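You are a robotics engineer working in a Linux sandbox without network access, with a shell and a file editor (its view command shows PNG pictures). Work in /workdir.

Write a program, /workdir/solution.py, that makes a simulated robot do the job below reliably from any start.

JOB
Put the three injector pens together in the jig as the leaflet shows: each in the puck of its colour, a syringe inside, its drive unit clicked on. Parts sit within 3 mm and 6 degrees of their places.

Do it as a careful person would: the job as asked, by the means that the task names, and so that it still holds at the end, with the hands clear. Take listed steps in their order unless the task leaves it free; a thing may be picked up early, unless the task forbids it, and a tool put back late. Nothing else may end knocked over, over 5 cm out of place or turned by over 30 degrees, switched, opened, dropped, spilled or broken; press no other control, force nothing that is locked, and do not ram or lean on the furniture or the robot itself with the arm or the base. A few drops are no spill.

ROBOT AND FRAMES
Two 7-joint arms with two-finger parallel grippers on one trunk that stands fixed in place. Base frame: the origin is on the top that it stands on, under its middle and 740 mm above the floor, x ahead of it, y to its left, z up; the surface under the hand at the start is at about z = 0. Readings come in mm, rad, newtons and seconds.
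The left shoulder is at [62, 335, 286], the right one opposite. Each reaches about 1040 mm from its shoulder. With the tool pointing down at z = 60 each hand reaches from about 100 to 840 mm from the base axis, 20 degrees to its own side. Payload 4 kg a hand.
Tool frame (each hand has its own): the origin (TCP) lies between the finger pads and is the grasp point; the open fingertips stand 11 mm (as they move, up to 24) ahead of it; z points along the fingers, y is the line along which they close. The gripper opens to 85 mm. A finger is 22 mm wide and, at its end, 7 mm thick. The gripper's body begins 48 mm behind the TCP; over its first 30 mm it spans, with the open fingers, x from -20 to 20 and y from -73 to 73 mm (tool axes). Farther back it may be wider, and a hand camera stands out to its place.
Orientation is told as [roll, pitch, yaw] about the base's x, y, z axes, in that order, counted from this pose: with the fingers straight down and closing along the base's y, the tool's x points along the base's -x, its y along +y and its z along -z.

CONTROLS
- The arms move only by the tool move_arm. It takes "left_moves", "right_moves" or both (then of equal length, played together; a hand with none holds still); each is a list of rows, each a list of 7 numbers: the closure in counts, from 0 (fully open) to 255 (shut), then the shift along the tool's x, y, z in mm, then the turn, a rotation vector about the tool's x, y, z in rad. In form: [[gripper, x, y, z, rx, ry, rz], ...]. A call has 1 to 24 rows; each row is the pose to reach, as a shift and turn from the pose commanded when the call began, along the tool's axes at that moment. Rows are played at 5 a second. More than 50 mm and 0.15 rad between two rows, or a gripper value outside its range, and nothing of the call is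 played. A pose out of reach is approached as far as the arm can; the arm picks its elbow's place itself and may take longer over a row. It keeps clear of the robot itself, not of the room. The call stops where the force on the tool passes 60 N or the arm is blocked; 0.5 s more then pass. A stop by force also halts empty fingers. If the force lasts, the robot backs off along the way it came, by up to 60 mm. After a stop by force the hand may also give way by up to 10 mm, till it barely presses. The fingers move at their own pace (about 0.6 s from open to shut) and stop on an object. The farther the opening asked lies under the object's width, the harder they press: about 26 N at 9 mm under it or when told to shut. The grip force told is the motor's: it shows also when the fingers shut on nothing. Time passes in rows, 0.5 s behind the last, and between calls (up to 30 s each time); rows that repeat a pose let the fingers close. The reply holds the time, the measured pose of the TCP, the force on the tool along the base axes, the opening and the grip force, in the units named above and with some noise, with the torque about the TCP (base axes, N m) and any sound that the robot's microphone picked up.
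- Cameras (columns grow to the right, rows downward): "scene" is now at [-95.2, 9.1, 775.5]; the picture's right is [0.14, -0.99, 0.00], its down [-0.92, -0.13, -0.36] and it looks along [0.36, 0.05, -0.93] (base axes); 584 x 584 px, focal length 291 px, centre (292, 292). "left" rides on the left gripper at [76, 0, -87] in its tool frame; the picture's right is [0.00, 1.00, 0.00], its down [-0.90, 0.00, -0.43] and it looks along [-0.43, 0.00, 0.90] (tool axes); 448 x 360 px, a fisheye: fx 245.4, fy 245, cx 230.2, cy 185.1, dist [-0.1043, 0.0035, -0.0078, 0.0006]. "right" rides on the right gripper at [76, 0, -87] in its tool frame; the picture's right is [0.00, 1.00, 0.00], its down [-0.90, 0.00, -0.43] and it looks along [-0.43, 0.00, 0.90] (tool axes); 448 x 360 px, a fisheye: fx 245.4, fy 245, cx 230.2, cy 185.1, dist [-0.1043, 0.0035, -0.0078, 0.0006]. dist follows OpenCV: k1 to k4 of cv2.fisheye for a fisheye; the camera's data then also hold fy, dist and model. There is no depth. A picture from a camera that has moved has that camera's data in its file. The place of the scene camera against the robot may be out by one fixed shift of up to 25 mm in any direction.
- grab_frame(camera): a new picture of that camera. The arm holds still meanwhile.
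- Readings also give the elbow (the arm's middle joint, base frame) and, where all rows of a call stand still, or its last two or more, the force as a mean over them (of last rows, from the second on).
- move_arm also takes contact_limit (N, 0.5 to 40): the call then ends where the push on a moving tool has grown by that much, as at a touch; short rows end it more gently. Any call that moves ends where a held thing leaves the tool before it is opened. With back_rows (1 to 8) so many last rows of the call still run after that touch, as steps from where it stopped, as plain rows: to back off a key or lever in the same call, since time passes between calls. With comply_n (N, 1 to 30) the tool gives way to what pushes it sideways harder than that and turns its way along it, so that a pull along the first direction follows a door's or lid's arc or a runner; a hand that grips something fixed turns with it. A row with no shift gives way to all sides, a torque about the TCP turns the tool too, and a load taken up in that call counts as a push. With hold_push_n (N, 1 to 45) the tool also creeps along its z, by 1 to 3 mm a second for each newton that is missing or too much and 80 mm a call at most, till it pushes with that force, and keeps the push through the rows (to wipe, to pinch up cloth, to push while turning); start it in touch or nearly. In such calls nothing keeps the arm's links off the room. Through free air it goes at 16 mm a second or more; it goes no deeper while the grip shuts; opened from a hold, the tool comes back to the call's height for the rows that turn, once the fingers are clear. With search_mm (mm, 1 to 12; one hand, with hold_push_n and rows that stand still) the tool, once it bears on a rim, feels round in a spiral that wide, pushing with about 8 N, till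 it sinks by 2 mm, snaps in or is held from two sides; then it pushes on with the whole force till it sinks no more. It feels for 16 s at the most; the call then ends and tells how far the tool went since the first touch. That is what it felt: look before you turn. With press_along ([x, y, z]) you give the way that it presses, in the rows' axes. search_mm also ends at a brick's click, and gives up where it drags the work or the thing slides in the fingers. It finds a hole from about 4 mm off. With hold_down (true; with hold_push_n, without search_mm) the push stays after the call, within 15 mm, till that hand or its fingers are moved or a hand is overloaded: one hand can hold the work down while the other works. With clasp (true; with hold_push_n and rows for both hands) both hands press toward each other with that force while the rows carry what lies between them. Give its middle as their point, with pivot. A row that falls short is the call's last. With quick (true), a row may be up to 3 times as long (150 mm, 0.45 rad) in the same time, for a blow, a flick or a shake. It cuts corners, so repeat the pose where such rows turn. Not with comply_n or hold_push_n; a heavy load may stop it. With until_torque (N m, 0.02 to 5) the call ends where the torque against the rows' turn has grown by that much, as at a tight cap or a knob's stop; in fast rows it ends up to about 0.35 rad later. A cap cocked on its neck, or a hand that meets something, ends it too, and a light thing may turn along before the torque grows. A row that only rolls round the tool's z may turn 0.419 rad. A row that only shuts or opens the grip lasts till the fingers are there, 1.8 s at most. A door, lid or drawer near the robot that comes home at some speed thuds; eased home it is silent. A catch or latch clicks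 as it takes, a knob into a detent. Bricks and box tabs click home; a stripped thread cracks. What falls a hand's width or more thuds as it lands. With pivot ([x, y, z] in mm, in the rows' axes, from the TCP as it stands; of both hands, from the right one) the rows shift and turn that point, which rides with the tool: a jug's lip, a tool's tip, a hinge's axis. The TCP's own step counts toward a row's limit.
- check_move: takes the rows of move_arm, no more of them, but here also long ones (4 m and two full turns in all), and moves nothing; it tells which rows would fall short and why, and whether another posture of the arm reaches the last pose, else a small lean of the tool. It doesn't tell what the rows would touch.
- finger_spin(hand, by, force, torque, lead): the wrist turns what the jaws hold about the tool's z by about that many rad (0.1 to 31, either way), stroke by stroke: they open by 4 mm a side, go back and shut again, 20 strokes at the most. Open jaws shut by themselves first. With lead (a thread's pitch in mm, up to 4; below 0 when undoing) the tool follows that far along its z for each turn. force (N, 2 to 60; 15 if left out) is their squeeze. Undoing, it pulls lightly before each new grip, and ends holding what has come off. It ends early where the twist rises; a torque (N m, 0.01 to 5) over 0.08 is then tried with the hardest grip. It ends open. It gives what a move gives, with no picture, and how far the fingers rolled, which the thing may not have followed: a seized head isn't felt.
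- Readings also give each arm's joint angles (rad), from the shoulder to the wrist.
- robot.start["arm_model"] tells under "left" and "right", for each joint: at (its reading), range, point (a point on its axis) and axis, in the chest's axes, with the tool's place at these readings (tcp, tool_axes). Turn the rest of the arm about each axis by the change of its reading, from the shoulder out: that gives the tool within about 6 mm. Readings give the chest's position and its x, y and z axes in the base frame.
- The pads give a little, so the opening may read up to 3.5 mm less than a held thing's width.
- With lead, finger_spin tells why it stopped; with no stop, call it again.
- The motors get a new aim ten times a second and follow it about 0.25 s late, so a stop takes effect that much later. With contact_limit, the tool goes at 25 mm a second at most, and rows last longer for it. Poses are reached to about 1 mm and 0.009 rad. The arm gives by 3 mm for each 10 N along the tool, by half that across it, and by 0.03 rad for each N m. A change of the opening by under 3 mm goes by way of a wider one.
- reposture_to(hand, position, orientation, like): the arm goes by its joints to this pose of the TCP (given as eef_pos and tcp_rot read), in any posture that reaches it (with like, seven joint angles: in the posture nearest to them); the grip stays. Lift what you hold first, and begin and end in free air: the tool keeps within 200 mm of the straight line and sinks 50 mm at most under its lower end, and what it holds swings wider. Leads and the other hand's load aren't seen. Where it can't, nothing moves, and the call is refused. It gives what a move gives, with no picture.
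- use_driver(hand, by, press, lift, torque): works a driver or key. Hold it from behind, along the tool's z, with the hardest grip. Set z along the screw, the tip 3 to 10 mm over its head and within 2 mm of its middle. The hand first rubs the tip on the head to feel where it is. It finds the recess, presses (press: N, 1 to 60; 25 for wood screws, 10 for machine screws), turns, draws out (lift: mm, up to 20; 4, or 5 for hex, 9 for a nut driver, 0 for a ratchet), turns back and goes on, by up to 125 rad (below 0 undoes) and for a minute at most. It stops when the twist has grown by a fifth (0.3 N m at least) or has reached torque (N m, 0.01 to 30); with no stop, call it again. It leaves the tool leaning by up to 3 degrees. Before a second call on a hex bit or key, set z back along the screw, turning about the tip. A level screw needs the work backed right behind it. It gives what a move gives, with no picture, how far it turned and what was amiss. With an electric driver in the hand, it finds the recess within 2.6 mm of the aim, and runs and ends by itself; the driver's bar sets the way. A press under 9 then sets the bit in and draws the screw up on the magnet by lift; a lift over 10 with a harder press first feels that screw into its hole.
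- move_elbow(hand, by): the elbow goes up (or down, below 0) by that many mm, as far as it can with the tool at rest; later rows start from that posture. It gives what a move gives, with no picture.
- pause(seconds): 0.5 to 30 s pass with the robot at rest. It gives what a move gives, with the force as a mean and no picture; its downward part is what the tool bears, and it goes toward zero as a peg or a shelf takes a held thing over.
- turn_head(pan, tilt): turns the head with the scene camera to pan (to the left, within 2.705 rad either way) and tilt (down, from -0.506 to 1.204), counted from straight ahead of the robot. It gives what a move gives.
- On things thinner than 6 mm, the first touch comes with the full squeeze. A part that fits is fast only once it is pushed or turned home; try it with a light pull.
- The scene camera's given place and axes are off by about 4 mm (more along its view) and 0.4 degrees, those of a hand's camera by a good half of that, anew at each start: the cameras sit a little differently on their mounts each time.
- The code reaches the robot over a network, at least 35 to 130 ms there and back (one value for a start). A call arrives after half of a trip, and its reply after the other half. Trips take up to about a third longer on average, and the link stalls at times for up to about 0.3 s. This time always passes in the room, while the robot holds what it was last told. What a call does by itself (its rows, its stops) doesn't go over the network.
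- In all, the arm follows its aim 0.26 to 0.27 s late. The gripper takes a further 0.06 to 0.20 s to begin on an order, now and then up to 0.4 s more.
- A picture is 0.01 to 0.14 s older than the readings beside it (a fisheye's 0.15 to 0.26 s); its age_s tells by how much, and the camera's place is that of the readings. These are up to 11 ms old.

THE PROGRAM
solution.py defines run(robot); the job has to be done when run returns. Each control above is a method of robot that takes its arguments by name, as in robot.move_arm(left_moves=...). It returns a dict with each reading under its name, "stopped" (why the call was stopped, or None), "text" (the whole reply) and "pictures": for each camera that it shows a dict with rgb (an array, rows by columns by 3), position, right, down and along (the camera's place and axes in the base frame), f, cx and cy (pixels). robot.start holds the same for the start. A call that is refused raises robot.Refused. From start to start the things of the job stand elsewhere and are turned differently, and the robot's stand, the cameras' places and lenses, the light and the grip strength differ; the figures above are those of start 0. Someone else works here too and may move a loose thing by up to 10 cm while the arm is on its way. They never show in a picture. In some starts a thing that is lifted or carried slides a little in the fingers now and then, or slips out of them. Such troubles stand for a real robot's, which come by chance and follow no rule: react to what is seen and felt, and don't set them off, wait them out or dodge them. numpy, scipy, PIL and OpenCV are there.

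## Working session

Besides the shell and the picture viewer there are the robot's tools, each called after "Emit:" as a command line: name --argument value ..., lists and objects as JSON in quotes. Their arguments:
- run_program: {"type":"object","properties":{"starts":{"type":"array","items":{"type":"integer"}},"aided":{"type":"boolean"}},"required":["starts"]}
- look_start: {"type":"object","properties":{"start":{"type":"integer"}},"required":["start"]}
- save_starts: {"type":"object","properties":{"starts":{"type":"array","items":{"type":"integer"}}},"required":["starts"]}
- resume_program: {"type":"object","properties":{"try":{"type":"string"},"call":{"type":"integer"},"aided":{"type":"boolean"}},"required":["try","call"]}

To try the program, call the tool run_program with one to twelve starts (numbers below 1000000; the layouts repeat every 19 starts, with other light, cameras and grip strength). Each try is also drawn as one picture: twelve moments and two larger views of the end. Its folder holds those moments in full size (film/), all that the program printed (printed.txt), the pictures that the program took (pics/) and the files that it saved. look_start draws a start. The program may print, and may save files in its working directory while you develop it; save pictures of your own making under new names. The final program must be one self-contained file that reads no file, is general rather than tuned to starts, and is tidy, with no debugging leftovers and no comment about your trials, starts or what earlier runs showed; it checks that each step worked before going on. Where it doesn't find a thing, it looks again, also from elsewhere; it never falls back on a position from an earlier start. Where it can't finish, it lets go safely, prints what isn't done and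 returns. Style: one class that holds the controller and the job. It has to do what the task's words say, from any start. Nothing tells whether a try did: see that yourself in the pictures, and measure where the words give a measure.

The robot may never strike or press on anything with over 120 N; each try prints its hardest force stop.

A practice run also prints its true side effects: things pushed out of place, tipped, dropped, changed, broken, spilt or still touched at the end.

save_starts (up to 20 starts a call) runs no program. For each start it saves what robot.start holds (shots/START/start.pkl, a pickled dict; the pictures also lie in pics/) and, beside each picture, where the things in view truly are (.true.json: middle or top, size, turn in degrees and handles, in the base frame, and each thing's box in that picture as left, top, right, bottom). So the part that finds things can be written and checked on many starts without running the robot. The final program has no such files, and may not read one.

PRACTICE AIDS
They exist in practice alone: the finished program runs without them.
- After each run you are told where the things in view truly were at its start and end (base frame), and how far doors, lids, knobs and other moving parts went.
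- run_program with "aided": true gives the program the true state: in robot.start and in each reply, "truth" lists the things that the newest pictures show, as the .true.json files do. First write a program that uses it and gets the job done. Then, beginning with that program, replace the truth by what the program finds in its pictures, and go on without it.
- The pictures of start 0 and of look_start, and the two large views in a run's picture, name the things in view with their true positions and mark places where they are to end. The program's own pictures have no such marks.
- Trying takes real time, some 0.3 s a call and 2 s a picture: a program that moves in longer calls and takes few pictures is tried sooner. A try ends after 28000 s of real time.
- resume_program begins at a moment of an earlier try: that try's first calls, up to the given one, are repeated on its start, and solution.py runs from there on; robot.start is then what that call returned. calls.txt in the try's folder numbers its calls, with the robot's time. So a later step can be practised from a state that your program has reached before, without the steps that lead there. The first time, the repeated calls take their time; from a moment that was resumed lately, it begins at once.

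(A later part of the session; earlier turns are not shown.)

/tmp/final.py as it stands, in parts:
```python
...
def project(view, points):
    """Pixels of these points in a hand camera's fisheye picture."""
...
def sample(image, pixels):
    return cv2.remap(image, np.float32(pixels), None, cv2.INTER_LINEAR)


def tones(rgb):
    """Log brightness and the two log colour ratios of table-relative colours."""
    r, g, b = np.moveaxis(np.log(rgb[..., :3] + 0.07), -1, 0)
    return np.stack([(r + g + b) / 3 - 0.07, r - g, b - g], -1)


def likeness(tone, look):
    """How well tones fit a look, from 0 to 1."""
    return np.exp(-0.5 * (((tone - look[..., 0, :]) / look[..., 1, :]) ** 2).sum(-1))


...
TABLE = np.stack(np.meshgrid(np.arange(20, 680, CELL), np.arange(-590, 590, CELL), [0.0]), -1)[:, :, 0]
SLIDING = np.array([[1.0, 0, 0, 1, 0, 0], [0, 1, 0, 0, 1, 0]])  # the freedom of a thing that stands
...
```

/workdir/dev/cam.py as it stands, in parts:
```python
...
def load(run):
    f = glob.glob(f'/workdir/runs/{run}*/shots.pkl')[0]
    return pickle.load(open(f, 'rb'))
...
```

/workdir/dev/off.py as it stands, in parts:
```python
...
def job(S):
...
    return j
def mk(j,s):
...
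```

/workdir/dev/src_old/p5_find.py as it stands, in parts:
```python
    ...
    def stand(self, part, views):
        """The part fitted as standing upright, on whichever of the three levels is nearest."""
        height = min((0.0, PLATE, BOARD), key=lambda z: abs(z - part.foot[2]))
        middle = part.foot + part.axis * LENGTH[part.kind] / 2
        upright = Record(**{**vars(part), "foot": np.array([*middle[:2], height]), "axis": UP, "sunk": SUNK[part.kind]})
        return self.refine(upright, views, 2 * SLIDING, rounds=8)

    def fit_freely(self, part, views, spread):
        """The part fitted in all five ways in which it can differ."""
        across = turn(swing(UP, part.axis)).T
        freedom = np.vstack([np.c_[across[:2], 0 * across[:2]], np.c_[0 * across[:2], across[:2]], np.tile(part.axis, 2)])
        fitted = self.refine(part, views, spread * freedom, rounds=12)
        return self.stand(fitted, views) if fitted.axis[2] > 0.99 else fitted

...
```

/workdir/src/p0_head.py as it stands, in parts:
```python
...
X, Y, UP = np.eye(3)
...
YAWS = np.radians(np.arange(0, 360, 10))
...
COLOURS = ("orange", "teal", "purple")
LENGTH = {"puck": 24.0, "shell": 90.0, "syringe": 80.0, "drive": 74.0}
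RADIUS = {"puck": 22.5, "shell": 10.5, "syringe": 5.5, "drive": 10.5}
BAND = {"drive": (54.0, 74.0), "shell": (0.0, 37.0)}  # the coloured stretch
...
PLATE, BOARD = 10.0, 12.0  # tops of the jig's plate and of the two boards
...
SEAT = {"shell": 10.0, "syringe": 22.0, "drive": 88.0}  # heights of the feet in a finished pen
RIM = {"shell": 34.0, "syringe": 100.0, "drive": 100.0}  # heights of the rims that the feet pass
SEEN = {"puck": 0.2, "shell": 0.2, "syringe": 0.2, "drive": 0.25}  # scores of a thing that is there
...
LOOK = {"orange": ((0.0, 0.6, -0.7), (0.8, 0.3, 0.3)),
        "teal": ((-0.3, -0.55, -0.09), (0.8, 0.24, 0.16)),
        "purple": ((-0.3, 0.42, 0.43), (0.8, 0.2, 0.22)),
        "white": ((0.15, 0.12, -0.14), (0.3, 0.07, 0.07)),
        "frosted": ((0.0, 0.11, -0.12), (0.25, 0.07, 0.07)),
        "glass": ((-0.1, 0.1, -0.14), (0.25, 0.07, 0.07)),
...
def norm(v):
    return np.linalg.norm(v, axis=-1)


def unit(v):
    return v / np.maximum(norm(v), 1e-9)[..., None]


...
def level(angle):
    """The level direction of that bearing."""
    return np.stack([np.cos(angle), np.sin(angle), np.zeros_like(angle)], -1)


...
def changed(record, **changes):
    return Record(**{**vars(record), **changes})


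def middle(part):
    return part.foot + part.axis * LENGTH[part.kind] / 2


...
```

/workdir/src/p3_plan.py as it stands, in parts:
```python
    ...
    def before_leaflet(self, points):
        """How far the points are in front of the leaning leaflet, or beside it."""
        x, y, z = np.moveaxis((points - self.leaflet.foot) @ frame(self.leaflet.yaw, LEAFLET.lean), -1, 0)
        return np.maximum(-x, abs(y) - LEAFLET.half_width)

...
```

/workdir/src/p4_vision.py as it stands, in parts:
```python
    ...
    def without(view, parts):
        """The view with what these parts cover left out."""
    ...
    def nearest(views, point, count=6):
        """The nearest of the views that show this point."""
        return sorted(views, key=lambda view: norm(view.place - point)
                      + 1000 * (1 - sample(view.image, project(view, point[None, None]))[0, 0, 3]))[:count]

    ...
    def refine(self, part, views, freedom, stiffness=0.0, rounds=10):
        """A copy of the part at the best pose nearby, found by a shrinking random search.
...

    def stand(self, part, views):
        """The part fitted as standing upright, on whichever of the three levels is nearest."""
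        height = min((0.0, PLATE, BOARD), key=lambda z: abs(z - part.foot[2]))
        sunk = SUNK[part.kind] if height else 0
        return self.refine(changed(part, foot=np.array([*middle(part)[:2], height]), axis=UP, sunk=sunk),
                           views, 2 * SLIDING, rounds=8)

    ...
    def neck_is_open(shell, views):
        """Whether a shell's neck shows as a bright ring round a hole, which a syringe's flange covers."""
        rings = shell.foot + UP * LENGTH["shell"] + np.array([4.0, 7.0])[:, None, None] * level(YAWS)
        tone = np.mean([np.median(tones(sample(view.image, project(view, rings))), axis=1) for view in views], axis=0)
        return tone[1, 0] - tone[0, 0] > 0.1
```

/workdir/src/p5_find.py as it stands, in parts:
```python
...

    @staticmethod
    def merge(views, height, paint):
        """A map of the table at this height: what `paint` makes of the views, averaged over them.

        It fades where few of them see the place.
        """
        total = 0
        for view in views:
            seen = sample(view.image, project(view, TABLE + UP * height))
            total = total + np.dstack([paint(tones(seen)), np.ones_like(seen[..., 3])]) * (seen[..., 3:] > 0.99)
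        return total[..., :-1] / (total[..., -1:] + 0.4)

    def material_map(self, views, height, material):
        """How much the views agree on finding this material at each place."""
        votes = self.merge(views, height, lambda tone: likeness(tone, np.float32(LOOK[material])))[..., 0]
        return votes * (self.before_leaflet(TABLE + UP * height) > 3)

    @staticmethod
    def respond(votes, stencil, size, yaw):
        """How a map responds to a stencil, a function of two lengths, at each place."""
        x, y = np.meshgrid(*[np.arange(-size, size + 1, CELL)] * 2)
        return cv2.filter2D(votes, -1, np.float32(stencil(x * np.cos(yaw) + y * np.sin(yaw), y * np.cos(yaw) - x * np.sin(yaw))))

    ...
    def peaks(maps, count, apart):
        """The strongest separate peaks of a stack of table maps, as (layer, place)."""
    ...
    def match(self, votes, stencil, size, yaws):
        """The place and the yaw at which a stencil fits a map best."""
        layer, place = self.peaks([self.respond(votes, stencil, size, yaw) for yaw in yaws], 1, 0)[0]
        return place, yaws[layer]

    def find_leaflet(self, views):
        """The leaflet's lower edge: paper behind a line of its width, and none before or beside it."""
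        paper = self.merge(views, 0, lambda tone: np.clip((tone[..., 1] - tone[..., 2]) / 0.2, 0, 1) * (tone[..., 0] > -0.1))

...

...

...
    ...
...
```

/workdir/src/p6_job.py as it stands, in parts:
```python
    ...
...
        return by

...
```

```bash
        def edge(x, y):
            return (abs(x) < 14) * np.where(abs(y) < LEAFLET.half_width, np.sign(x), -1.0 * (x > 0))

        foot, yaw = self.match(paper[..., 0], edge, 250, np.radians(np.arange(-20, 21, 2)))
        self.leaflet = Record(foot=foot, yaw=yaw)

    def find_boards(self, views):
        """The two dark boards with their holders, and the jig's plate under the pucks."""
        dark = self.merge(views, BOARD, lambda tone: np.clip((tone[..., 1] - tone[..., 2]) / 0.1, 0, 1) * (tone[..., 0] < -0.2))
        dark = dark[..., 0] * (self.before_leaflet(TABLE) > 0)
        first, _, last = feet = [puck.foot for puck in self.pucks.values()]
        self.slabs, self.holders = [(np.mean(feet, axis=0), bearing(last - first), (136, 40), PLATE)], []
        for half, rows in BOARDS:
            def board(x, y):
                outside = np.maximum(abs(x) - half[0], abs(y) - half[1])
                return (outside < 12) * np.where(outside > -12, -np.sign(outside), 0.2)

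            centre, yaw = self.match(dark, board, 145, np.radians(np.arange(0, 180, 2)))
            self.slabs.append((centre, yaw, half, BOARD))
            self.holders += [(centre + frame(yaw) @ (along, across, 0), top * UP, radius)
                             for across, radius, top in rows for along in (-HOLDER_PITCH, 0, HOLDER_PITCH)]
            dark[(abs((TABLE - centre) @ frame(yaw))[..., :2] < half).all(-1)] = 0

    def find_pucks(self, views):
        """Rough places of the pucks: the best ring of each colour at the height of their tops."""
        for colour in COLOURS:
            votes = self.material_map(views, RIM["shell"], colour)
            place, _ = self.match(votes, lambda x, y: abs(np.hypot(x, y) - 17) < 5.5, 25, [0])
            puck = Record(kind="puck", colour=colour, foot=place + UP * PLATE, axis=UP, sunk=0)
            self.pucks[colour] = self.refine(puck, views, 3 * SLIDING, rounds=6)
            if self.pucks[colour].score < SEEN["puck"]:
                raise RuntimeError(f"the {colour} puck is not seen")

'''+cal+'''    def best_guess(self, part, point, along, axes, views):
        """A rough fit of the part, resting on something, with that point of its length at `point`."""
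        feet = point - axes * along
        lowest = feet[:, 2] + np.minimum(axes[:, 2], 0) * LENGTH[part.kind] - RADIUS[part.kind] * norm(axes[:, :2])
        feet[:, 2] -= lowest - np.clip(lowest, 0, BOARD)
        views = self.nearest(views, point)
        index = self.score(part, feet, axes, views, 0.4 * RADIUS[part.kind]).argmax()
        return self.refine(changed(part, foot=feet[index], axis=axes[index]), views, 4 * np.tile(np.eye(3), 2), rounds=4)

    def find_coloured(self, kind, colour, views):
        """The best fit of a shell or drive unit of this colour, wherever and however it rests."""
        heights = (11, 22, 38, 64, 75)
        maps = [cv2.GaussianBlur(self.material_map(views, height, colour), (0, 0), 2) for height in heights]
        fallen = np.vstack([-UP, *(unit(level(YAWS) + rise * UP) for rise in (-0.5, -0.2, 0, 0.2, 0.5, 1))])
        guesses = [self.best_guess(Record(kind=kind, colour=colour, sunk=sunk), place + UP * heights[layer],
                                   np.mean(BAND[kind]), axes, views)
                   for layer, place in self.peaks(maps, 4, 20) for sunk, axes in ((SUNK[kind], UP[None]), (0, fallen))]
        guesses.sort(key=lambda guess: -guess.score)
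        return max((self.fit_freely(guess, views, 3.0) for guess in guesses[:2]), key=lambda part: part.score)

    def find_fallen_syringes(self, views):
        """Fits of a syringe to the narrow streaks on the table, the plate and the boards."""
        def streak(side):
            return lambda x, y: (abs(x) < 35) * (1.0 * (abs(y) < 4) - (abs(y - side) < 4))

        layers, maps = [(height, yaw) for height in (6, 17) for yaw in YAWS[:18]], []
        tone = {height: self.merge(views, height, lambda tone: tone * np.float32([0.3, 1, 1])) for height in (6, 17)}
        for height, yaw in layers:
            left, right = (self.respond(tone[height], streak(side), 40, yaw) for side in (-11, 11))
            maps.append((left * right).sum(-1) * (self.before_leaflet(TABLE + UP * height) > 5))
        guesses = []
        for layer, place in self.peaks(maps, 16, 15):
            height, yaw = layers[layer]
            axes = np.vstack([unit(way * level(yaw) + rise * UP) for way in (1, -1) for rise in (-0.3, -0.15, 0, 0.15, 0.3)])
            along = np.arange(20, 61, 4).repeat(len(axes))[:, None]
            guesses.append(self.best_guess(Record(kind="syringe", colour=None, sunk=0), place + UP * height,
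                                           along, np.tile(axes, (11, 1)), views))
        guesses.sort(key=lambda guess: -guess.score)
        return [self.fit_freely(guess, views, 2.0) for guess in guesses[:4]]

    def find_parts(self):
        """Check the fitted parts against the views, and find all others."""
        for (kind, colour), part in list(self.fitted.items()):
            if kind != "syringe" and self.refine(part, self.views, SLIDING, rounds=5).score < 0.7 * SEEN[kind]:
                del self.fitted[kind, colour]
        for colour in COLOURS:
            shell = self.fitted.get(("shell", colour))
            if shell and self.lost == ("syringe", colour) and not self.neck_is_open(shell, self.nearest(self.views, middle(shell), 4)):
                self.fitted[self.lost] = changed(shell, kind="syringe", foot=shell.foot + UP * (SEAT["syringe"] - PLATE))
        self.loose = []
        views = [self.without(view, [*self.pucks.values(), *self.fitted.values()]) for view in self.views]
        for kind, colour in ((kind, colour) for kind in BAND for colour in COLOURS if (kind, colour) not in self.fitted):
            part = self.find_coloured(kind, colour, views)
            if part.score > SEEN[kind]:
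                self.loose.append(part)
                views = [self.without(view, [part]) for view in views]
        wanted = sum(("syringe", colour) not in self.fitted for colour in COLOURS)
        tubes = [foot for foot, rod, _ in self.holders if rod[2] > 40]
        found = [self.stand(Record(kind="syringe", colour=None, foot=foot + UP * BOARD, axis=UP), views) for foot in tubes]
        if sum(part.score > 1.3 * SEEN["syringe"] for part in found) < wanted:
            found += self.find_fallen_syringes(views)
        for part in sorted(found, key=lambda part: -part.score):
            if wanted and part.score > SEEN["syringe"] and all(norm(middle(part) - middle(other)) > 12 for other in self.loose):
                self.loose.append(part)
                wanted -= 1

    def survey(self):
        """Look over the table with both hands, from somewhat other places each time, and find everything."""
        self.lost = self.held and (self.held.kind, self.pen)
        self.held, stray = None, 50 * bool(self.views) * self.random.uniform(-1, 1, 3) * (0.8, 1, 0.01)
        self.views = []
        for hand in sorted(SIDE, key=lambda hand: hand != self.hand):
            self.use(hand)
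            self.gap, views = 0.0, []
            for x, y, z, yaw in SURVEY:
                self.travel(*self.station(x + stray[0], y + stray[1], z, yaw + stray[2]))
                views.append(self.look())
            self.find_leaflet(self.views + views)
            if not self.mount:
                self.find_pucks(views)
            centre = np.mean([puck.foot for puck in self.pucks.values()], axis=0) + UP * LENGTH["puck"]
            for pose in self.viewpoints(centre, (250, 215, 290, 215)):
                self.travel(*pose)
                views.append(self.look())
            if hand not in self.mount:
                self.calibrate(views)
            self.views += views
        self.find_boards(self.views)
        self.find_parts()
''')
h=open('src/p0_head.py').read()
h=h.replace('''BAND = {"shell": (0.0, 37.0), "drive": (54.0, 74.0)}''','''BAND = {"drive": (54.0, 74.0), "shell": (0.0, 37.0)}''')
h=h.replace('''# The boards: half width, half length, and their holders (offset of the row, radius, top).
BOARDS = ((70, 105, ((-35, 15, 26), (35, 15, 26), (-35, 9.5, 48), (35, 9.5, 48))), (40, 105, ((0, 8, 24),)))''','''# The boards: half length and width, and the rows of holders (offset, radius, top) that may be on them.
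BOARDS = (((105, 70), ((-35, 15, 26), (35, 15, 26), (-35, 9.5, 48), (35, 9.5, 48))), ((105, 40), ((0, 8, 24),)))''')
open('src/p0_head.py','w').write(h)
m=open('src/p2_motion.py').read()
m=m.replace('''        self.held = None  # the part in the hand, in the tool frame
''','''        self.pen = None  # the colour of the pen in work
        self.held = None  # the part in the hand, in the tool frame
        self.lost = None  # (kind, colour of the pen) of a part that has just slipped out
''')
open('src/p2_motion.py','w').write(m)
E
cat > src/p6_job.py <<'E'

    # ------------------------------------------------------------------ handling

    def holding(self):
        return bool(self.held) and self.reading("finger_gap") > 4

    def foot_height(self):
        return carried(self.held, *self.pose()).foot[2]

    def upright_at(self, foot, axes):
        """The pose nearest to these axes in which the held part is upright with its foot there."""
        axes = turn(swing(axes @ self.held.axis, UP)) @ axes
        return foot - axes @ self.held.foot, axes

    def replace(self, part, by=None):
        self.loose = [other for other in self.loose if other is not part] + [by] * bool(by)
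        return by

    def inspect(self, part):
        """Look at a fallen part from all round, with the hand that reaches it best."""
        above = middle(part) + 150 * UP
        self.use(max(SIDE, key=lambda hand: joints(hand, above, tool(YAWS))[1].max()))
        self.gap, views = 0.0, []
        for pose in self.viewpoints(middle(part), (225, 225, 225)):
            self.travel(*pose)
            views.append(self.look())
        self.views += views
        turned = changed(part, foot=part.foot + part.axis * LENGTH[part.kind], axis=-part.axis)
        seen = max((self.fit_freely(guess, self.views, 2.5) for guess in (part, turned)), key=lambda fit: fit.score)
        if seen.score < SEEN[part.kind]:
            raise RuntimeError(f"the {part.kind} is not where it seemed to be")
        return self.replace(part, seen)

    def pick(self, part, plan):
        """Grip the part as planned, following it with the camera on the way down, and lift it."""
        self.use(plan.hand)
        self.gap, grip, axes, views = plan.grip.gap, plan.grip, plan.axes, []
        self.travel(plan.place + UP * 60, axes)
        for height in (60, 0):
            views.append(self.look())
            seen = self.measure(part, views)
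            if seen.score < SEEN[part.kind] or norm(middle(seen) - middle(part)) > 7:
                raise RuntimeError(f"the {part.kind} is no longer where it was seen")
            part = self.replace(part, seen)
            axes = turn(swing(axes @ grip.axis, part.axis)) @ axes
            place = part.foot - axes @ grip.foot
            if height:
                self.line(place + UP * 45, axes)
            if height or norm(place - self.pose()[0]) > 0.8:
                if self.line(place, axes, step=5, rest=1, contact_limit=3):
                    if self.pose()[0][2] - place[2] > 2.5:
                        raise RuntimeError(f"the fingers met something on the way to the {part.kind}")
                    self.rise(1.0)
        self.set_fingers(0.0)
        if not grip.width - 4 < self.reading("finger_gap") < grip.width + 5:
            self.set_fingers(grip.gap)
            raise RuntimeError(f"the fingers did not close on the {part.kind}")
        self.held = changed(grip, foot=in_tool(part, *self.pose()).foot * (1, 0, 1))
        self.replace(part)
        self.rise(45, step=9)

    def let_go(self):
        """Open the fingers, lift them off, and give the part's pose."""
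        part = carried(self.held, *self.pose())
        self.set_fingers(self.held.gap)
        self.held = None
        self.rise(60, step=15, rest=1)
        return Record(kind=part.kind, colour=part.colour, foot=part.foot, axis=part.axis, sunk=0)

    def set_down(self, goals):
        """Stand or lay the held part on the open table."""
        place, axes = self.plan_put(goals)
        self.travel(place + UP * 40, axes)
        self.measure_held(self.look())
        part = carried(self.held, place, axes)
        if goals[0].upright:
            place, axes = self.upright_at(part.foot * (1, 1, 0), axes)
        self.line(place + UP * 25, axes)
        if not self.line(place - UP * 15, step=4, contact_limit=2):
            raise RuntimeError(f"the {part.kind} did not come to rest on the table")
        part = self.let_go()
        part = self.stand(part, [self.look()]) if goals[0].upright else part
        self.loose.append(part)
        if goals[0].upright and part.score < SEEN[part.kind]:
            raise RuntimeError(f"the {part.kind} did not stay standing")
        return part

    def move_aside(self, part):
        """Stand the part on the open table or, failing that, lay it there for a better grip."""
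        for upright in (True, False)[part.kind == "syringe":]:
            goals = self.free_spots(part, upright)
            plan = self.plan(part, goals)
            if plan:
                self.pick(part, plan)
                return self.set_down(goals)
        raise RuntimeError(f"no way to grip the {part.kind}")

    # ------------------------------------------------------------------ the job

    def seat(self, kind):
        """The goal of a part of this kind in the pen in work."""
        place = np.array([*self.pucks[self.pen].foot[:2], SEAT[kind]])
        return Record(place=place, upright=True, rim=RIM[kind], cost=0)

    def line_up(self, kind):
        """Bring the held part to its pen and measure both. Gives the pen's axis and the tool's axes."""
        goal = self.seat(kind)
        base = self.pucks[self.pen] if kind == "shell" else self.fitted["shell", self.pen]
        _, axes = self.plan_put([goal])
        rim = np.array([*goal.place[:2], goal.rim])
        for _ in range(3):
            place, axes = self.upright_at(rim + UP * 45, axes)
            # Stand back until the camera sees the rim past the fingers and the part.
            edges = np.array([self.held.foot + RADIUS[kind] * X, [11, 0, fingertip(0)]]) - LENS
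            while bearing(((rim - place) @ axes - LENS)[::-2]) < bearing(edges[:, ::-2]).max() + 0.07:
                place = place - 5 * unit(axes[:, 0] * (1, 1, 0))
            if norm(place - self.aimed[0]) < 30 and norm(rotvec(axes @ self.aimed[1].T)) < 0.7:
                self.line(place, axes, rest=1)
            else:
                self.travel(place, axes)
            view = self.look()
            self.measure_held(view)
            if norm(self.upright_at(rim, axes)[1] - axes).max() < 0.08:
                break
        seen = self.measure(base, [self.without(view, [carried(self.held, *self.pose())])])
        if seen.score < 0.7 * SEEN[base.kind] or norm(seen.foot - base.foot) > 6:
            raise RuntimeError(f"the {self.pen} {base.kind} is not seen in its place")
        self.line(*self.upright_at(seen.foot * (1, 1, 0) + UP * (goal.rim + 25), axes), step=12)
        return seen.foot * (1, 1, 0), axes

    def put_shell_in(self, centre, axes):
        self.settle(*self.upright_at(centre + UP * (RIM["shell"] + 5), axes))
        self.line(*self.upright_at(centre + UP * (SEAT["shell"] - 3), axes), step=4, contact_limit=3)
        if self.foot_height() > SEAT["shell"] + 6:
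            self.press(8, search_mm=4)
        return self.foot_height() < RIM["shell"] - 12

    def put_syringe_in(self, centre, axes):
        """Lower the syringe as far as the fingers allow, and a little to one side if it meets the rim."""
        depth, height = self.release_height(self.held, self.seat("syringe")), RIM["syringe"] + 5
        for offset in (0, 1.8 * X, -1.8 * X, 1.8 * Y, -1.8 * Y):
            spot = centre + (axes @ (offset * np.ones(3))) * (1, 1, 0) * (1 if height > RIM["syringe"] else 0.6)
            self.settle(*self.upright_at(spot + UP * height, axes))
            self.line(*self.upright_at(spot + UP * depth, axes), step=5, contact_limit=2.5)
            if self.foot_height() < min(depth + 8, 68):
                return True
            height = self.foot_height() + 4
            self.rise(4)
        return False

    def put_drive_on(self, centre, axes):
        """Hook the tilted drive unit's bore over the neck, right it, and push it home."""
        rim = centre + UP * RIM["drive"]
        _, axes = self.upright_at(rim, axes)
        sides = level(YAWS[::3])
        turns = turn(0.49 * np.cross(UP, sides)) @ axes
        places = rim - turns @ self.held.foot
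        side = sides[(self.strain(places, turns, 2 * RADIUS["drive"])[self.hand] + turns[:, 2, 2]).argmin()]
        lip = self.held.foot + BORE * side @ axes  # the low edge of the bore, in the tool frame

        def hooked(out, height, tilt):
            turned = turn(0.49 * tilt * np.cross(UP, side)) @ axes
            return rim + side * (NECK + out) + UP * height - turned @ lip, turned

        self.line(*hooked(4, 10, 1), rest=1)
        self.line(*hooked(4, 10, 1))
        height = -3.5
        if self.line(*hooked(4, height, 1), step=3, contact_limit=2):
            place, turned = self.pose()
            height = (place + turned @ lip - rim)[2] + 0.6
        self.play([hooked(out, height, 1) for out in (2, 0, -1.5, -3)], rest=1, contact_limit=4)
        self.play([hooked(-3, height - (height + 3.5) * t, 1 - t) for t in np.arange(1, 11) / 10], rest=1, contact_limit=4)
        self.heard = ""
        self.line(*hooked(0, -14, 0), step=2, contact_limit=4)
        if self.foot_height() > SEAT["drive"] + 7.5:
            return False
        for force in (16, 24, 32):
            self.press(force)
            if "snap" in self.heard:
                break
        self.rise(force * 0.25)
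        return "snap" in self.heard or self.shell_follows()

    def shell_follows(self):
        """Try the drive unit with a short pull, and see whether the shell comes along."""
        self.rise(14, step=4, rest=1)
        shell = self.fitted["shell", self.pen]
        view = self.without(self.look(), [carried(self.held, *self.pose())])
        stayed, followed = (self.refine(changed(shell, foot=shell.foot + UP * lift, sunk=shell.sunk - lift), [view], SLIDING, 0.01).score
                            for lift in (0, 14))
        if followed > stayed:
            self.rise(-15, step=3, contact_limit=4)
        return followed > stayed

    def confirm(self, part):
        """Check in a picture that a part which has been let go is in its place."""
        view, puck = self.look(), self.pucks[self.pen]
        if part.kind == "syringe":
            return not self.neck_is_open(self.measure(self.fitted["shell", self.pen], [view]), [view])
        seen = self.measure(part, [view])
        part.foot = seen.foot
        return seen.score > SEEN[part.kind] and norm((seen.foot - puck.foot)[:2]) < 4

    def fetch(self, kind):
        """Pick up the part of this kind for the pen in work, in a grip that can put it in."""
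        parts = [part for part in self.loose if part.kind == kind and part.colour in (None, self.pen)]
        if not parts:
            raise RuntimeError(f"no {kind} is seen")
        part = min(parts, key=lambda part: (part.axis[2], part.foot[0]))
        for _ in range(3):
            if part.axis[2] < 1:
                part = self.inspect(part)
            plan = self.plan(part, [self.seat(kind)]) if kind != "drive" or part.axis[2] > 0.95 else None
            if plan:
                return self.pick(part, plan)
            part = self.move_aside(part)
        raise RuntimeError(f"no grip found that puts the {kind} in")

    def fit(self, kind):
        """Fit the part of this kind to the pen in work."""
        if (kind, self.pen) in self.fitted:
            return
        if kind != "shell":
            self.fit(STEPS[STEPS.index(kind) - 1])
        self.fetch(kind)
        put_in = {"shell": self.put_shell_in, "syringe": self.put_syringe_in, "drive": self.put_drive_on}[kind]
        for _ in range(4):
            centre, axes = self.line_up(kind)
            if put_in(centre, axes):
                break
            self.rise(RIM[kind] + 25 - self.foot_height(), step=8)
            self.unease[self.hand] += 0.5
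        else:
            raise RuntimeError(f"the {kind} does not go in")
        part = changed(self.let_go(), foot=centre + UP * SEAT[kind], axis=UP, sunk=LENGTH["puck"] * (kind == "shell"))
        self.fitted[kind, self.pen] = part
        if not self.confirm(part):
            raise RuntimeError(f"the {kind} is not seen in its place")

    def make_room(self):
        """Stand up the drive units that lie, and move away those that crowd a puck."""
        for part in list(self.loose):
            crowds = min(norm((middle(part) - puck.foot)[:2]) for puck in self.pucks.values()) < 75
            if part.kind == "drive" and (crowds or part.axis[2] < 1):
                for _ in range(3):
                    part = self.move_aside(part if part.axis[2] == 1 else self.inspect(part))
                    if part.axis[2] == 1:
                        break

    def withdraw(self):
        """Take the hand up out of the way, with anything that it still holds set down on the table."""
        self.aimed = self.pose()
        if not self.holding():
            self.gap = max(self.gap, float(self.reading("finger_gap")))
        self.rise(max(170 - self.aimed[0][2], 50), step=15)
        if self.holding():
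            self.set_down(self.free_spots(self.held, upright=self.held.kind != "syringe" and abs(self.held.pitch) < 1))

    def persist(self, step, *arguments, tries=6):
        """Do a step. After each mishap, get clear, survey the table and try again."""
        for _ in range(tries):
            try:
                if self.unsure:
                    self.withdraw()
                    self.survey()
                self.unsure = False
                step(*arguments)
                self.unease = dict.fromkeys(SIDE, 0.0)
                return True
            except (RuntimeError, self.robot.Refused) as mishap:
                print(f"Trying again: {mishap}")
                self.unsure = True
                self.unease[self.hand] += 1.0
        return False

    def begin(self):
        """Bring both arms to their waiting places and survey the table."""
        for hand in SIDE:
            self.hand = hand
            self.aimed = self.pose()
            self.unfold()
            self.park()
        self.survey()

    def assemble(self):
        if self.persist(self.begin, tries=3):
            self.persist(self.make_room, tries=3)
            given_up = set()
            for kind in STEPS:
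                for self.pen in (colour for colour in COLOURS if colour not in given_up):
                    if not self.persist(self.fit, kind):
                        given_up.add(self.pen)
        for step in (self.withdraw, self.park):
            try:
                step()
            except (RuntimeError, self.robot.Refused) as mishap:
                print(f"While getting clear: {mishap}")
        missing = [f"{colour} {kind}" for kind in STEPS for colour in COLOURS if (kind, colour) not in self.fitted]
        print("Not fitted: " + ", ".join(missing) if missing else "All three pens are assembled.")


def run(robot):
    PenAssembler(robot).assemble()
E
sed -i 's|        self.unease = dict.fromkeys(SIDE, 0.0)  # grows|        self.unsure = False  # whether a mishap has left the state of the table unknown\n&|' src/p2_motion.py
cat > dev/wrap.py <<'E'


# ---- development wrapper
import pickle, time, traceback
np.set_printoptions(precision=1, suppress=True, linewidth=200)
Base = PenAssembler
def show(v):
    if isinstance(v, Record) and hasattr(v, 'kind'):
        return f"<{(v.colour or '')[:1]}{v.kind[:2]} {middle(v).round(1)}" + ('' if v.axis[2] == 1 else f" ax({v.axis[0]:.2f} {v.axis[1]:.2f} {v.axis[2]:.2f})") + (f" s{v.score:.2f}>" if hasattr(v, 'score') else '>')
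    return str(v)
class Spy:
    def __init__(s, robot): s.r = robot; s.start = robot.start; s.Refused = robot.Refused; s.last = None
    def __getattr__(s, n):
        def call(**k):
            s.last = getattr(s.r, n)(**k); return s.last
        return call
class Dev(Base):
    def __init__(s, robot):
        Base.__init__(s, Spy(robot)); s.out = open('log.txt', 'w'); s.shots = []; s.truth = []; s.t0 = time.process_time(); s.count = {}
    def log(s, *a): print('%6.1f %5.1f' % (s.state['time_s'], time.process_time() - s.t0), s.hand[0], *map(show, a), file=s.out, flush=True)
    def take_reply(s, r):
        Base.take_reply(s, r)
        for l in r['text'].split('\n'):
            if not any(l.startswith(k) for k in ('time_s', 'left_', 'right_', 'chest', 'head pan', 'truth')) and 'joints allow' not in l and 'as much as was asked' not in l: s.log('   >>', l.replace('; the commanded pose is now the measured one', '')[:150])
    def look(s):
        v = Base.look(s); g = s.robot.last; s.truth = g.get('truth', [])
        tag = '/'.join(f.name for f in traceback.extract_stack()[-5:-1] if f.name != 'w')
        s.shots.append({**{k: x for k, x in s.state.items() if k not in ('pictures', 'text')}, **g, 'tag': tag, 'hand': s.hand, 'held': s.held and vars(s.held), 'mount': dict(s.mount), 'pucks': {c: p.foot for c, p in s.pucks.items()}, 'pen': s.pen})
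        return v
    def err(s, part, truth=None):
        T = [t for t in (truth or s.truth) if part.kind in t['name'] and 'board' not in t['name'] and (part.colour or '') in t['name']]
        if not T: return ''
        t = min(T, key=lambda t: norm(middle(part) - t['centre'])); return f"err{(middle(part) - t['centre']).round(1)} tilt {np.degrees(np.arccos(np.clip(part.axis[2],-1,1))):.0f}/{t['tilt']}"
    def survey(s):
        n = len(s.shots); Base.survey(s); T = [t for x in s.shots[n:] for t in x.get('truth', [])]
        s.log('SURVEY', f'#{n}-{len(s.shots)}', 'leaflet', s.leaflet.foot[:2], round(np.degrees(s.leaflet.yaw)), 'slabs', *[f"{c[:2]}{np.degrees(y):.0f}" for c, y, *_ in s.slabs], 'fitted', len(s.fitted))
        for p in s.loose: s.log('    ', p, s.err(p, T))
    def measure(s, part, views):
        r = Base.measure(s, part, views); s.log('  measure', f'#{len(s.shots)-1}', r, 'd', r.foot - part.foot, s.err(r)); return r
    def measure_held(s, view):
        h = s.held; Base.measure_held(s, view); p = carried(s.held, *s.pose())
        s.log('  held', f'#{len(s.shots)-1}', p, 'dfoot', s.held.foot - h.foot, 'daxis', np.degrees(s.held.axis - h.axis), s.err(p), 'gap', s.reading('finger_gap'))
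    def inspect(s, part):
        r = Base.inspect(s, part); s.log('inspect', f'#{len(s.shots)-1}', part, r, s.err(r)); return r
    def pick(s, part, plan):
        g = plan.grip; s.log('PICK', part, plan.hand, f'cost {plan.cost:.1f} pitch {np.degrees(g.pitch):.0f} contact {g.contact} s {(g.contact - g.foot) @ g.axis:.0f} lean {np.degrees(np.arccos(-plan.axes[2,2])):.0f}')
        Base.pick(s, part, plan)
    def travel(s, place, axes):
        Base.travel(s, place, axes); q = s.reading('joint angles')
        if abs(q[2]) > 0.6: s.log('posture', q, place)
    def neck_is_open(s, shell, views):
        r = Base.neck_is_open(shell, views); s.log('  neck open', r); return r
    def persist(s, step, *a, **k):
        def step2(*a):
            try: return step(*a)
            except Exception as e: s.log('MISHAP', step.__name__, a, s.pen, repr(e)[:150], [f.name for f in traceback.extract_tb(e.__traceback__)][1:]); raise
        return Base.persist(s, step2, *a, **k)
def traced(name):
    def w(s, *a, **k):
        r = getattr(Base, name)(s, *a, **k); s.log(name, s.pen, '->', r, *(['foot', carried(s.held, *s.pose()).foot] if s.held else [])); return r
    setattr(Dev, name, w)
for name in ('put_shell_in', 'put_syringe_in', 'put_drive_on', 'confirm', 'set_down', 'shell_follows'): traced(name)
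#EXTRA
def run(robot):
    j = Dev(robot)
    try: j.assemble()
    except Exception: j.log('CRASH', traceback.format_exc()); raise
    finally:
        j.log('END', len(j.fitted)); pickle.dump(j.shots, open('shots.pkl', 'wb'))
E
cat > build.sh <<'E'
#!/bin/sh
# build.sh [dev [extra.py]]
cd /workdir; cat src/p[0-6]_*.py > /tmp/final.py
if [ "$1" = dev ]; then python - "$2" <<'P'
import sys
w=open('/workdir/dev/wrap.py').read()
if sys.argv[1]: w=w.replace('#EXTRA',open('/workdir/dev/'+sys.argv[1]).read())
open('/workdir/solution.py','w').write(open('/tmp/final.py').read()+w)
P
else cp /tmp/final.py solution.py; fi
python -m py_compile solution.py && wc -l /tmp/final.py
E
chmod +x build.sh; ./build.sh dev
cat > dev/off.py <<'E'
"""offline harness on recorded shots"""
from crop import *
import time, os, types
exec(''.join(open(f).read() for f in sorted(glob.glob('/workdir/src/p[0-6]_*.py'))))
np.set_printoptions(precision=1,suppress=True,linewidth=190)
class Fake:
    Refused=ValueError
    def grab_frame(s,camera): return s.shot
def job(S):
    r=Fake(); r.start=S[0]; j=PenAssembler(r)
    if 'mount' in S[-1]:
        j.mount=S[-1]['mount']; j.pucks={c:Record(kind='puck',colour=c,foot=f,axis=UP,sunk=0) for c,f in S[-1]['pucks'].items()}
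    return j
def mk(j,s):
    j.state=j.robot.shot=s; j.hand=s['hand']; v=j.look(); v.s=s; return v
def show(v):
    return f"<{(v.colour or '')[:1]}{v.kind[:2]} {middle(v).round(1)}" + ('' if v.axis[2] == 1 else f" ax({v.axis[0]:.2f} {v.axis[1]:.2f} {v.axis[2]:.2f})") + (f" s{v.score:.2f}>" if hasattr(v, 'score') else '>')
def err(part,T):
    T=[t for t in T if part.kind in t['name'] and 'board' not in t['name'] and (part.colour or '') in t['name']]
    return min((middle(part)-t['centre'] for t in T),key=norm) if T else np.full(3,np.nan)
def draw(v,part,half=60,n=240,txt=''):
    P=middle(part); z=unit(P-v.place); ex=unit(np.cross(z,UP)); ey=np.cross(z,ex); g=np.linspace(-half,half,n)
    im=sample(v.image,project(v,P+g[None,:,None]*ex+g[:,None,None]*ey)); im=np.uint8(np.clip(im[...,:3]*(110,125,140)*(.6+.4*im[...,3:]),0,255)).copy()
    m=OUTLINE[part.kind]; t=v.place-part.foot; ab=t@part.axis; f=unit(t-ab*part.axis); Q=part.foot+m.points@np.array([f,np.cross(part.axis,f),part.axis])
    Q=Q[(m.ends*(ab-m.points[:,2])>=0)&(m.points[:,2]>=part.sunk)]; d=Q-v.place; Q=v.place+d*(norm(P-v.place)/(d@z))[:,None]-P
    for x,y in zip(Q@ex,Q@ey):
        x,y=int(round((x+half)/2/half*(n-1))),int(round((y+half)/2/half*(n-1)))
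        if 0<=x<n-1 and 0<=y<n-1: im[y:y+2,x:x+2]=(255,255,0)
    cv2.putText(im,txt,(3,12),0,.4,(255,255,0)); return im
E
cd dev; cat > t1.py <<'E'
from off import *
M=pickle.load(open('mounts.pkl','rb'))
for run in ('015_start1','015_start3','015_start4','015_start7'):
    S=load(run); j=job(S); j.mount=M[run][0]; j.views=V=[mk(j,s) for s in S[:14]]; T=[t for s in S[:14] for t in s['truth']]
    t0=time.time(); j.find_leaflet(V); j.find_pucks(V); t1=time.time(); j.find_boards(V); t2=time.time(); j.find_parts(); t3=time.time()
    print(run,round(t1-t0,1),round(t2-t1,1),round(t3-t2,1),j.leaflet.foot,np.degrees(j.leaflet.yaw),[f"{c[:2]}{np.degrees(y):.0f}" for c,y,*_ in j.slabs])
    print('   ',*[f"{p.kind[:2]} {p.score:.2f} {norm(err(p,T)):.1f}|" for p in j.loose])
    for p in j.loose:
        j.pen=p.colour or 'teal'; t=time.time()
        pl=j.plan(p,[j.seat(p.kind)] if p.axis[2]==1 else j.free_spots(p,True))
        print('  ',p.kind[:2],pl and f"{pl.hand[0]} {pl.cost:.1f} {np.degrees(pl.grip.pitch):.0f}",round(time.time()-t,1),end='|')
    print()
E
python t1.py
```

```text
1198 /tmp/final.py
015_start1 3.9 8.7 26.0 [532.5 -60.    0. ] 2.0 ['[370.8 -50.4]-90', '[300. 210.]28', '[ 400. -280.]2']
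    dr 0.57 0.9| dr 0.55 1.4| dr 0.46 1.1| sh 0.33 341.5| sh 0.27 1.5| sh 0.41 331.1| sy 0.38 1.1| sy 0.36 0.8| sy 0.31 1.2|
   dr r 0.0 0 0.0|   dr r 0.0 0 0.0|   dr l 1.0 0 0.0|   sh None 0.6|   sh r 0.0 0 0.0|   sh None 0.5|   sy r 0.0 0 0.0|   sy r 1.1 15 0.1|   sy r 0.0 0 0.0|
015_start3 2.4 7.1 26.3 [485. -35.   0.] 0.0 ['[320.7  -0.6]-90', '[305. 285.]172', '[ 310.  -237.5]176']
    dr 0.54 1.4| dr 0.45 0.8| dr 0.42 1.0| sh 0.33 357.9| sh 0.24 2.2| sh 0.28 0.3| sy 0.38 1.3| sy 0.31 0.9| sy 0.29 0.6|
   dr r 5.7 42 2.9|   dr r 0.0 0 0.0|   dr r 0.0 0 0.0|   sh None 1.0|   sh r 0.0 0 0.0|   sh r 1.0 0 0.0|   sy r 1.0 15 0.1|   sy r 1.2 15 0.1|   sy r 1.1 15 0.1|
015_start4 3.0 8.2 27.2 [387.5 140.    0. ] 0.0 ['[319.    0.3]-90', '[245.  212.5]28', '[ 237.5 -252.5]152']
    dr 0.58 1.1| dr 0.46 0.8| dr 0.52 1.2| sh 0.31 226.1| sh 0.28 0.3| sh 0.33 246.6| sy 0.38 1.6| sy 0.36 1.3| sy 0.34 1.9|
   dr r 0.1 0 0.0|   dr r 0.0 0 0.0|   dr l 1.0 0 0.0|   sh None 0.8|   sh r 0.0 0 0.0|   sh None 0.5|   sy r 0.0 0 0.0|   sy r 0.7 0 0.0|   sy r 0.0 0 0.0|
015_start7 2.6 7.2 26.1 [530.  65.   0.] 0.0 ['[370.   50.8]-90', '[272.5 265. ]22', '[ 377.5 -195. ]174']
    dr 0.53 0.5| dr 0.59 1.0| dr 0.66 2.1| sh 0.30 1.5| sh 0.35 360.1| sh 0.32 1.3| sy 0.42 1.1| sy 0.37 1.2| sy 0.31 1.3|
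   dr r 0.0 0 0.0|   dr r 0.8 0 0.0|   dr r 9.6 -52 3.3|   sh r 0.0 0 0.0|   sh None 0.8|   sh r 1.1 15 0.1|   sy r 1.1 15 0.1|   sy r 1.1 15 0.1|   sy r 0.0 0 0.0|
```

```bash
cd /workdir; python - <<'E'
f=open('src/p5_find.py').read()
def rep(a,b,cnt=1):
    global f
    assert a in f, a
    f=f.replace(a,b)
a=f.index('    @staticmethod\n    def merge'); b=f.index('    @staticmethod\n    def respond')
f=f[:a]+'''    @staticmethod
    def merge(views, heights, paint):
        """Maps of the table at these heights: what `paint` makes of the views, averaged over them.

        They fade where few of the views see the place.
        """
        total, size, coarse = 0, TABLE.shape[1::-1], cv2.resize(TABLE, None, fx=0.25, fy=0.25)
        for view in views:
            free = view.image[..., 3:]
            layers = np.float32(np.dstack([paint(tones(view.image)), np.ones_like(free)]) * free)
            total = total + np.array([sample(layers, cv2.resize(project(view, coarse + UP * z), size)) for z in heights])
        return total[..., :-1] / (total[..., -1:] + 0.4)

    def colour_maps(self, views, heights, colour):
        """How much the views agree on finding this colour at each place and height."""
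        maps = self.merge(views, heights, lambda tone: likeness(tone, np.float32(LOOK[colour])))
        return [votes[..., 0] * (self.before_leaflet(TABLE + UP * z) > 8) for votes, z in zip(maps, heights)]

'''+f[b:]
rep('''        layer, place = self.peaks([self.respond(votes, stencil, size, yaw) for yaw in yaws], 1, 0)[0]
        return place, yaws[layer]
''','''        for _ in range(2):
            layer, place = self.peaks([self.respond(votes, stencil, size, yaw) for yaw in yaws], 1, 0)[0]
            yaw, yaws = yaws[layer], yaws[layer] + np.radians(np.arange(-4, 5))
        return place, yaw
''')
rep("self.merge(views, 0, lambda","self.merge(views, [0], lambda")
rep("paper[..., 0], edge, 250, np.radians(np.arange(-20, 21, 2))","paper[0, ..., 0], edge, 250, np.radians(np.arange(-18, 19, 6))")
rep("self.merge(views, BOARD, lambda","self.merge(views, [BOARD], lambda")
rep("dark = dark[..., 0] *","dark = dark[0, ..., 0] *")
rep("np.radians(np.arange(0, 180, 2))","np.radians(np.arange(0, 180, 6))")
rep('''self.material_map(views, RIM["shell"], colour)''','''self.colour_maps(views, [RIM["shell"]], colour)[0]''')
a=f.index('    def find_coloured'); b=f.index('    def survey')
f=f[:a]+'''    def best_fits(self, guesses, views, count):
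        """Full fits of the best guesses. What lies in the leaflet's face is one of its drawings."""
        def real(part):
            ends = part.foot + np.outer((0, LENGTH[part.kind]), part.axis)
            return self.before_leaflet(ends).min() > RADIUS[part.kind] - 4 and -3 < ends[:, 2].min() < 45

        guesses = sorted(filter(real, guesses), key=lambda guess: -guess.score)[:count]
        return list(filter(real, (self.fit_freely(guess, views, 2.5) for guess in guesses)))

    def find_coloured(self, kind, colour, views):
        """Fits of a shell or drive unit to the spots of its colour, however it may rest there."""
        heights = (11, 22, 38, 64, 75)
        maps = [cv2.GaussianBlur(votes, (0, 0), 2) for votes in self.colour_maps(views, heights, colour)]
        fallen = np.vstack([-UP, *(unit(level(YAWS) + rise * UP) for rise in (-0.5, -0.2, 0, 0.2, 0.5, 1))])
        guesses = [self.best_guess(Record(kind=kind, colour=colour, sunk=0), place + UP * heights[layer],
                                   np.mean(BAND[kind]), axes, views)
                   for layer, place in self.peaks(maps, 6, 20) for axes in (UP[None], fallen)]
        return self.best_fits(guesses, views, 2)

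    def find_fallen_syringes(self, views):
        """Fits of a syringe to the narrow streaks on the table, the plate and the boards."""
        def streak(side):
            return lambda x, y: (abs(x) < 35) * (1.0 * (abs(y) < 4) - (abs(y - side) < 4))

        layers, maps, guesses = [], [], []
        for height, tone in zip((6, 17), self.merge(views, (6, 17), lambda tone: tone * (0.3, 1, 1))):
            for yaw in YAWS[:18]:
                left, right = (self.respond(tone, streak(side), 40, yaw) for side in (-11, 11))
                maps.append((left * right).sum(-1) * (self.before_leaflet(TABLE + UP * height) > 3))
                layers.append((height, yaw))
        for layer, place in self.peaks(maps, 16, 15):
            height, yaw = layers[layer]
            axes = np.vstack([unit(way * level(yaw) + rise * UP) for way in (1, -1) for rise in (-0.3, -0.15, 0, 0.15, 0.3)])
            along = np.arange(20, 61, 4).repeat(len(axes))[:, None]
            guesses.append(self.best_guess(Record(kind="syringe", colour=None, sunk=0), place + UP * height,
                                           along, np.tile(axes, (11, 1)), views))
        return self.best_fits(guesses, views, 4)

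    def find(self, kind, colour, count, views):
        """Up to so many parts of this kind: in the holders of their board, or else anywhere."""
        holders = [foot for foot, rod, _ in self.holders if rod[2] > 40 and kind != "drive"]
        fits = [self.stand(Record(kind=kind, colour=colour, foot=foot + UP * BOARD, axis=UP), views) for foot in holders]
        if sum(part.score > 1.3 * SEEN[kind] for part in fits) < count:
            fits += self.find_coloured(kind, colour, views) if colour else self.find_fallen_syringes(views)
        found = []
        for part in sorted(fits, key=lambda part: -part.score):
            if part.score > SEEN[kind] and all(norm(middle(part) - middle(other)) > 14 for other in self.loose + found):
                found.append(part)
        return found[:count]

    def find_parts(self):
        """Check the fitted parts against the views, and find all others."""
        for (kind, colour), part in list(self.fitted.items()):
            if kind != "syringe" and self.refine(part, self.views, SLIDING, rounds=5).score < 0.7 * SEEN[kind]:
                del self.fitted[kind, colour]
        for colour in COLOURS:
            shell = self.fitted.get(("shell", colour))
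            if shell and self.lost == ("syringe", colour) and not self.neck_is_open(shell, self.nearest(self.views, middle(shell), 4)):
                self.fitted[self.lost] = changed(shell, kind="syringe", foot=shell.foot + UP * (SEAT["syringe"] - PLATE))
        self.loose, views = [], self.views
        found = [*self.pucks.values(), *self.fitted.values()]
        for kind, colour in (*((kind, colour) for kind in BAND for colour in COLOURS), ("syringe", None)):
            count = sum((kind, pen) not in self.fitted for pen in COLOURS if colour in (pen, None))
            if count:
                views = [self.without(view, found) for view in views]
                found = self.find(kind, colour, count, views)
                self.loose += found

'''+f[b:]
open('src/p5_find.py','w').write(f)
E
cd dev; python t1.py | grep -v "^   dr r\|^   dr l"
```

```text
015_start1 3.6 2.9 12.7 [532.5 -60.    0. ] 2.0 ['[370.9 -50.4]-90', '[300. 210.]28', '[ 400. -280.]1']
    dr 0.57 0.8| dr 0.55 1.4| dr 0.46 1.1| sh 0.29 0.5| sh 0.27 1.5| sh 0.27 0.7| sy 0.37 1.0| sy 0.36 0.8| sy 0.31 1.2|
015_start3 3.2 2.6 18.1 [485. -35.   0.] 0.0 ['[320.6  -0.6]-90', '[305. 285.]171', '[ 310.  -237.5]177']
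    dr 0.54 1.4| dr 0.45 0.9| dr 0.42 1.0| sh 0.28 1.5| sh 0.24 2.1| sh 0.28 0.3| sy 0.35 1.3| sy 0.31 0.9| sy 0.29 0.6|
015_start4 2.9 2.5 18.1 [387.5 140.    0. ] 0.0 ['[319.    0.3]-90', '[245.  212.5]27', '[ 237.5 -252.5]151']
    dr 0.58 1.1| dr 0.46 0.8| dr 0.52 1.2| sh 0.29 0.2| sh 0.28 139.2| sh 0.25 139.4| sy 0.38 1.6| sy 0.36 1.4| sy 0.34 1.9|
015_start7 3.0 2.4 17.5 [530.   62.5   0. ] 1.0 ['[370.   50.8]-90', '[272.5 265. ]23', '[ 377.5 -195. ]175']
    dr 0.56 0.3| dr 0.59 0.9| dr 0.66 2.1| sh 0.30 1.5| sh 0.28 140.2| sh 0.24 139.1| sy 0.42 1.2| sy 0.37 1.1| sy 0.34 1.5|
```

```bash
cd /workdir; python - <<'E'
f=open('src/p5_find.py').read()
def rep(a,b,cnt=1):
    global f
    assert a in f, a
    f=f.replace(a,b)
rep('''        fits = [self.stand(Record(kind=kind, colour=colour, foot=foot + UP * BOARD, axis=UP), views) for foot in holders]
''','''        guesses = [Record(kind=kind, colour=colour, foot=foot + UP * BOARD, axis=UP) for foot in holders]
        fits = [self.stand(guess, views) for guess in guesses if self.has_its_colour(guess, views)]
''')
rep('''        return list(filter(real, (self.fit_freely(guess, views, 2.5) for guess in guesses)))''','''        fits = [self.fit_freely(guess, views, 2.5) for guess in guesses]
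        return [part for part in fits if real(part) and self.has_its_colour(part, views)]''')
open('src/p5_find.py','w').write(f)
f=open('src/p4_vision.py').read()
rep('''    def stand(self''','''    def has_its_colour(self, part, views):
        """Whether the views show the part's colour along its coloured stretch."""
        if not part.colour:
            return True
        core = part.foot + np.outer(np.linspace(*BAND[part.kind], 12), part.axis)
        shares = []
        for view in self.nearest(views, core[6]):
            seen = sample(view.image, project(view, core[None] + 8 * unit(view.place - core[6])))
            shares.append(np.sort(likeness(tones(seen), np.float32(LOOK[part.colour])) * seen[..., 3])[0, -3])
        self.dbg = np.mean(shares)
        return np.mean(shares) > 0.25

    def stand(self''')
open('src/p4_vision.py','w').write(f)
E
cd dev; cat > t2.py <<'E'
from off import *
M=pickle.load(open('mounts.pkl','rb'))
for run in ('015_start1','015_start3','015_start4','015_start7','015_start5','015_start2'):
    S=load(run); j=job(S); j.mount,j.pucks=M[run]; j.views=V=[mk(j,s) for s in S[:14]]; T=[t for s in S[:14] for t in s['truth']]
    j.find_leaflet(V); j.find_boards(V); o=[]
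    for c in COLOURS:
        r=[]
        for foot,rod,_ in j.holders:
            if rod[2]>40: j.has_its_colour(Record(kind='shell',colour=c,foot=foot+UP*12,axis=UP),V); r.append(j.dbg)
        o.append(' '.join('%.2f'%x for x in sorted(r)[::-1][:3]))
    print(run,*o,sep=' | ')
import cProfile,pstats
cProfile.run('j.find_parts()','/tmp/prof'); pstats.Stats('/tmp/prof').sort_stats('tottime').print_stats(8)
print('   ',*[f"{p.kind[:2]} {p.score:.2f} {norm(err(p,T)):.1f}|" for p in j.loose])
E
python t2.py | cut -c1-150 | grep -v '^$'
```

```text
015_start1 | 0.54 0.07 0.07 | 0.62 0.01 0.01 | 0.60 0.01 0.01
015_start3 | 0.55 0.06 0.06 | 0.66 0.02 0.02 | 0.66 0.01 0.01
015_start4 | 0.58 0.09 0.08 | 0.57 0.01 0.01 | 0.77 0.01 0.01
015_start7 | 0.55 0.09 0.08 | 0.56 0.01 0.01 | 0.60 0.01 0.01
015_start5 | 0.60 0.07 0.07 | 0.69 0.02 0.01 | 0.52 0.01 0.01
015_start2 | 0.54 0.08 0.07 | 0.58 0.02 0.01 | 0.77 0.01 0.01
Mon Dec 21 19:13:05 2026    /tmp/prof
         887524 function calls (887476 primitive calls) in 13.571 seconds
   Ordered by: internal time
   List reduced from 209 to 8 due to restriction <8>
   ncalls  tottime  percall  cumtime  percall filename:lineno(function)
     8512    2.937    0.000    3.392    0.000 <string>:196(project)
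      527    2.664    0.005   11.124    0.021 <string>:597(score)
    30637    1.883    0.000    1.883    0.000 {method 'reduce' of 'numpy.ufunc' objects}
     8386    1.195    0.000    1.195    0.000 {remap}
     6530    1.092    0.000    2.282    0.000 <string>:215(likeness)
     6530    1.031    0.000    1.490    0.000 <string>:209(tones)
    dr 0.49 0.9| dr 0.53 1.0| dr 0.48 1.0| sh 0.31 3.4| sh 0.26 0.3| sh 0.31 0.6| sy 0.41 1.3| sy 0.39 1.6| sy 0.39 1.1|
```

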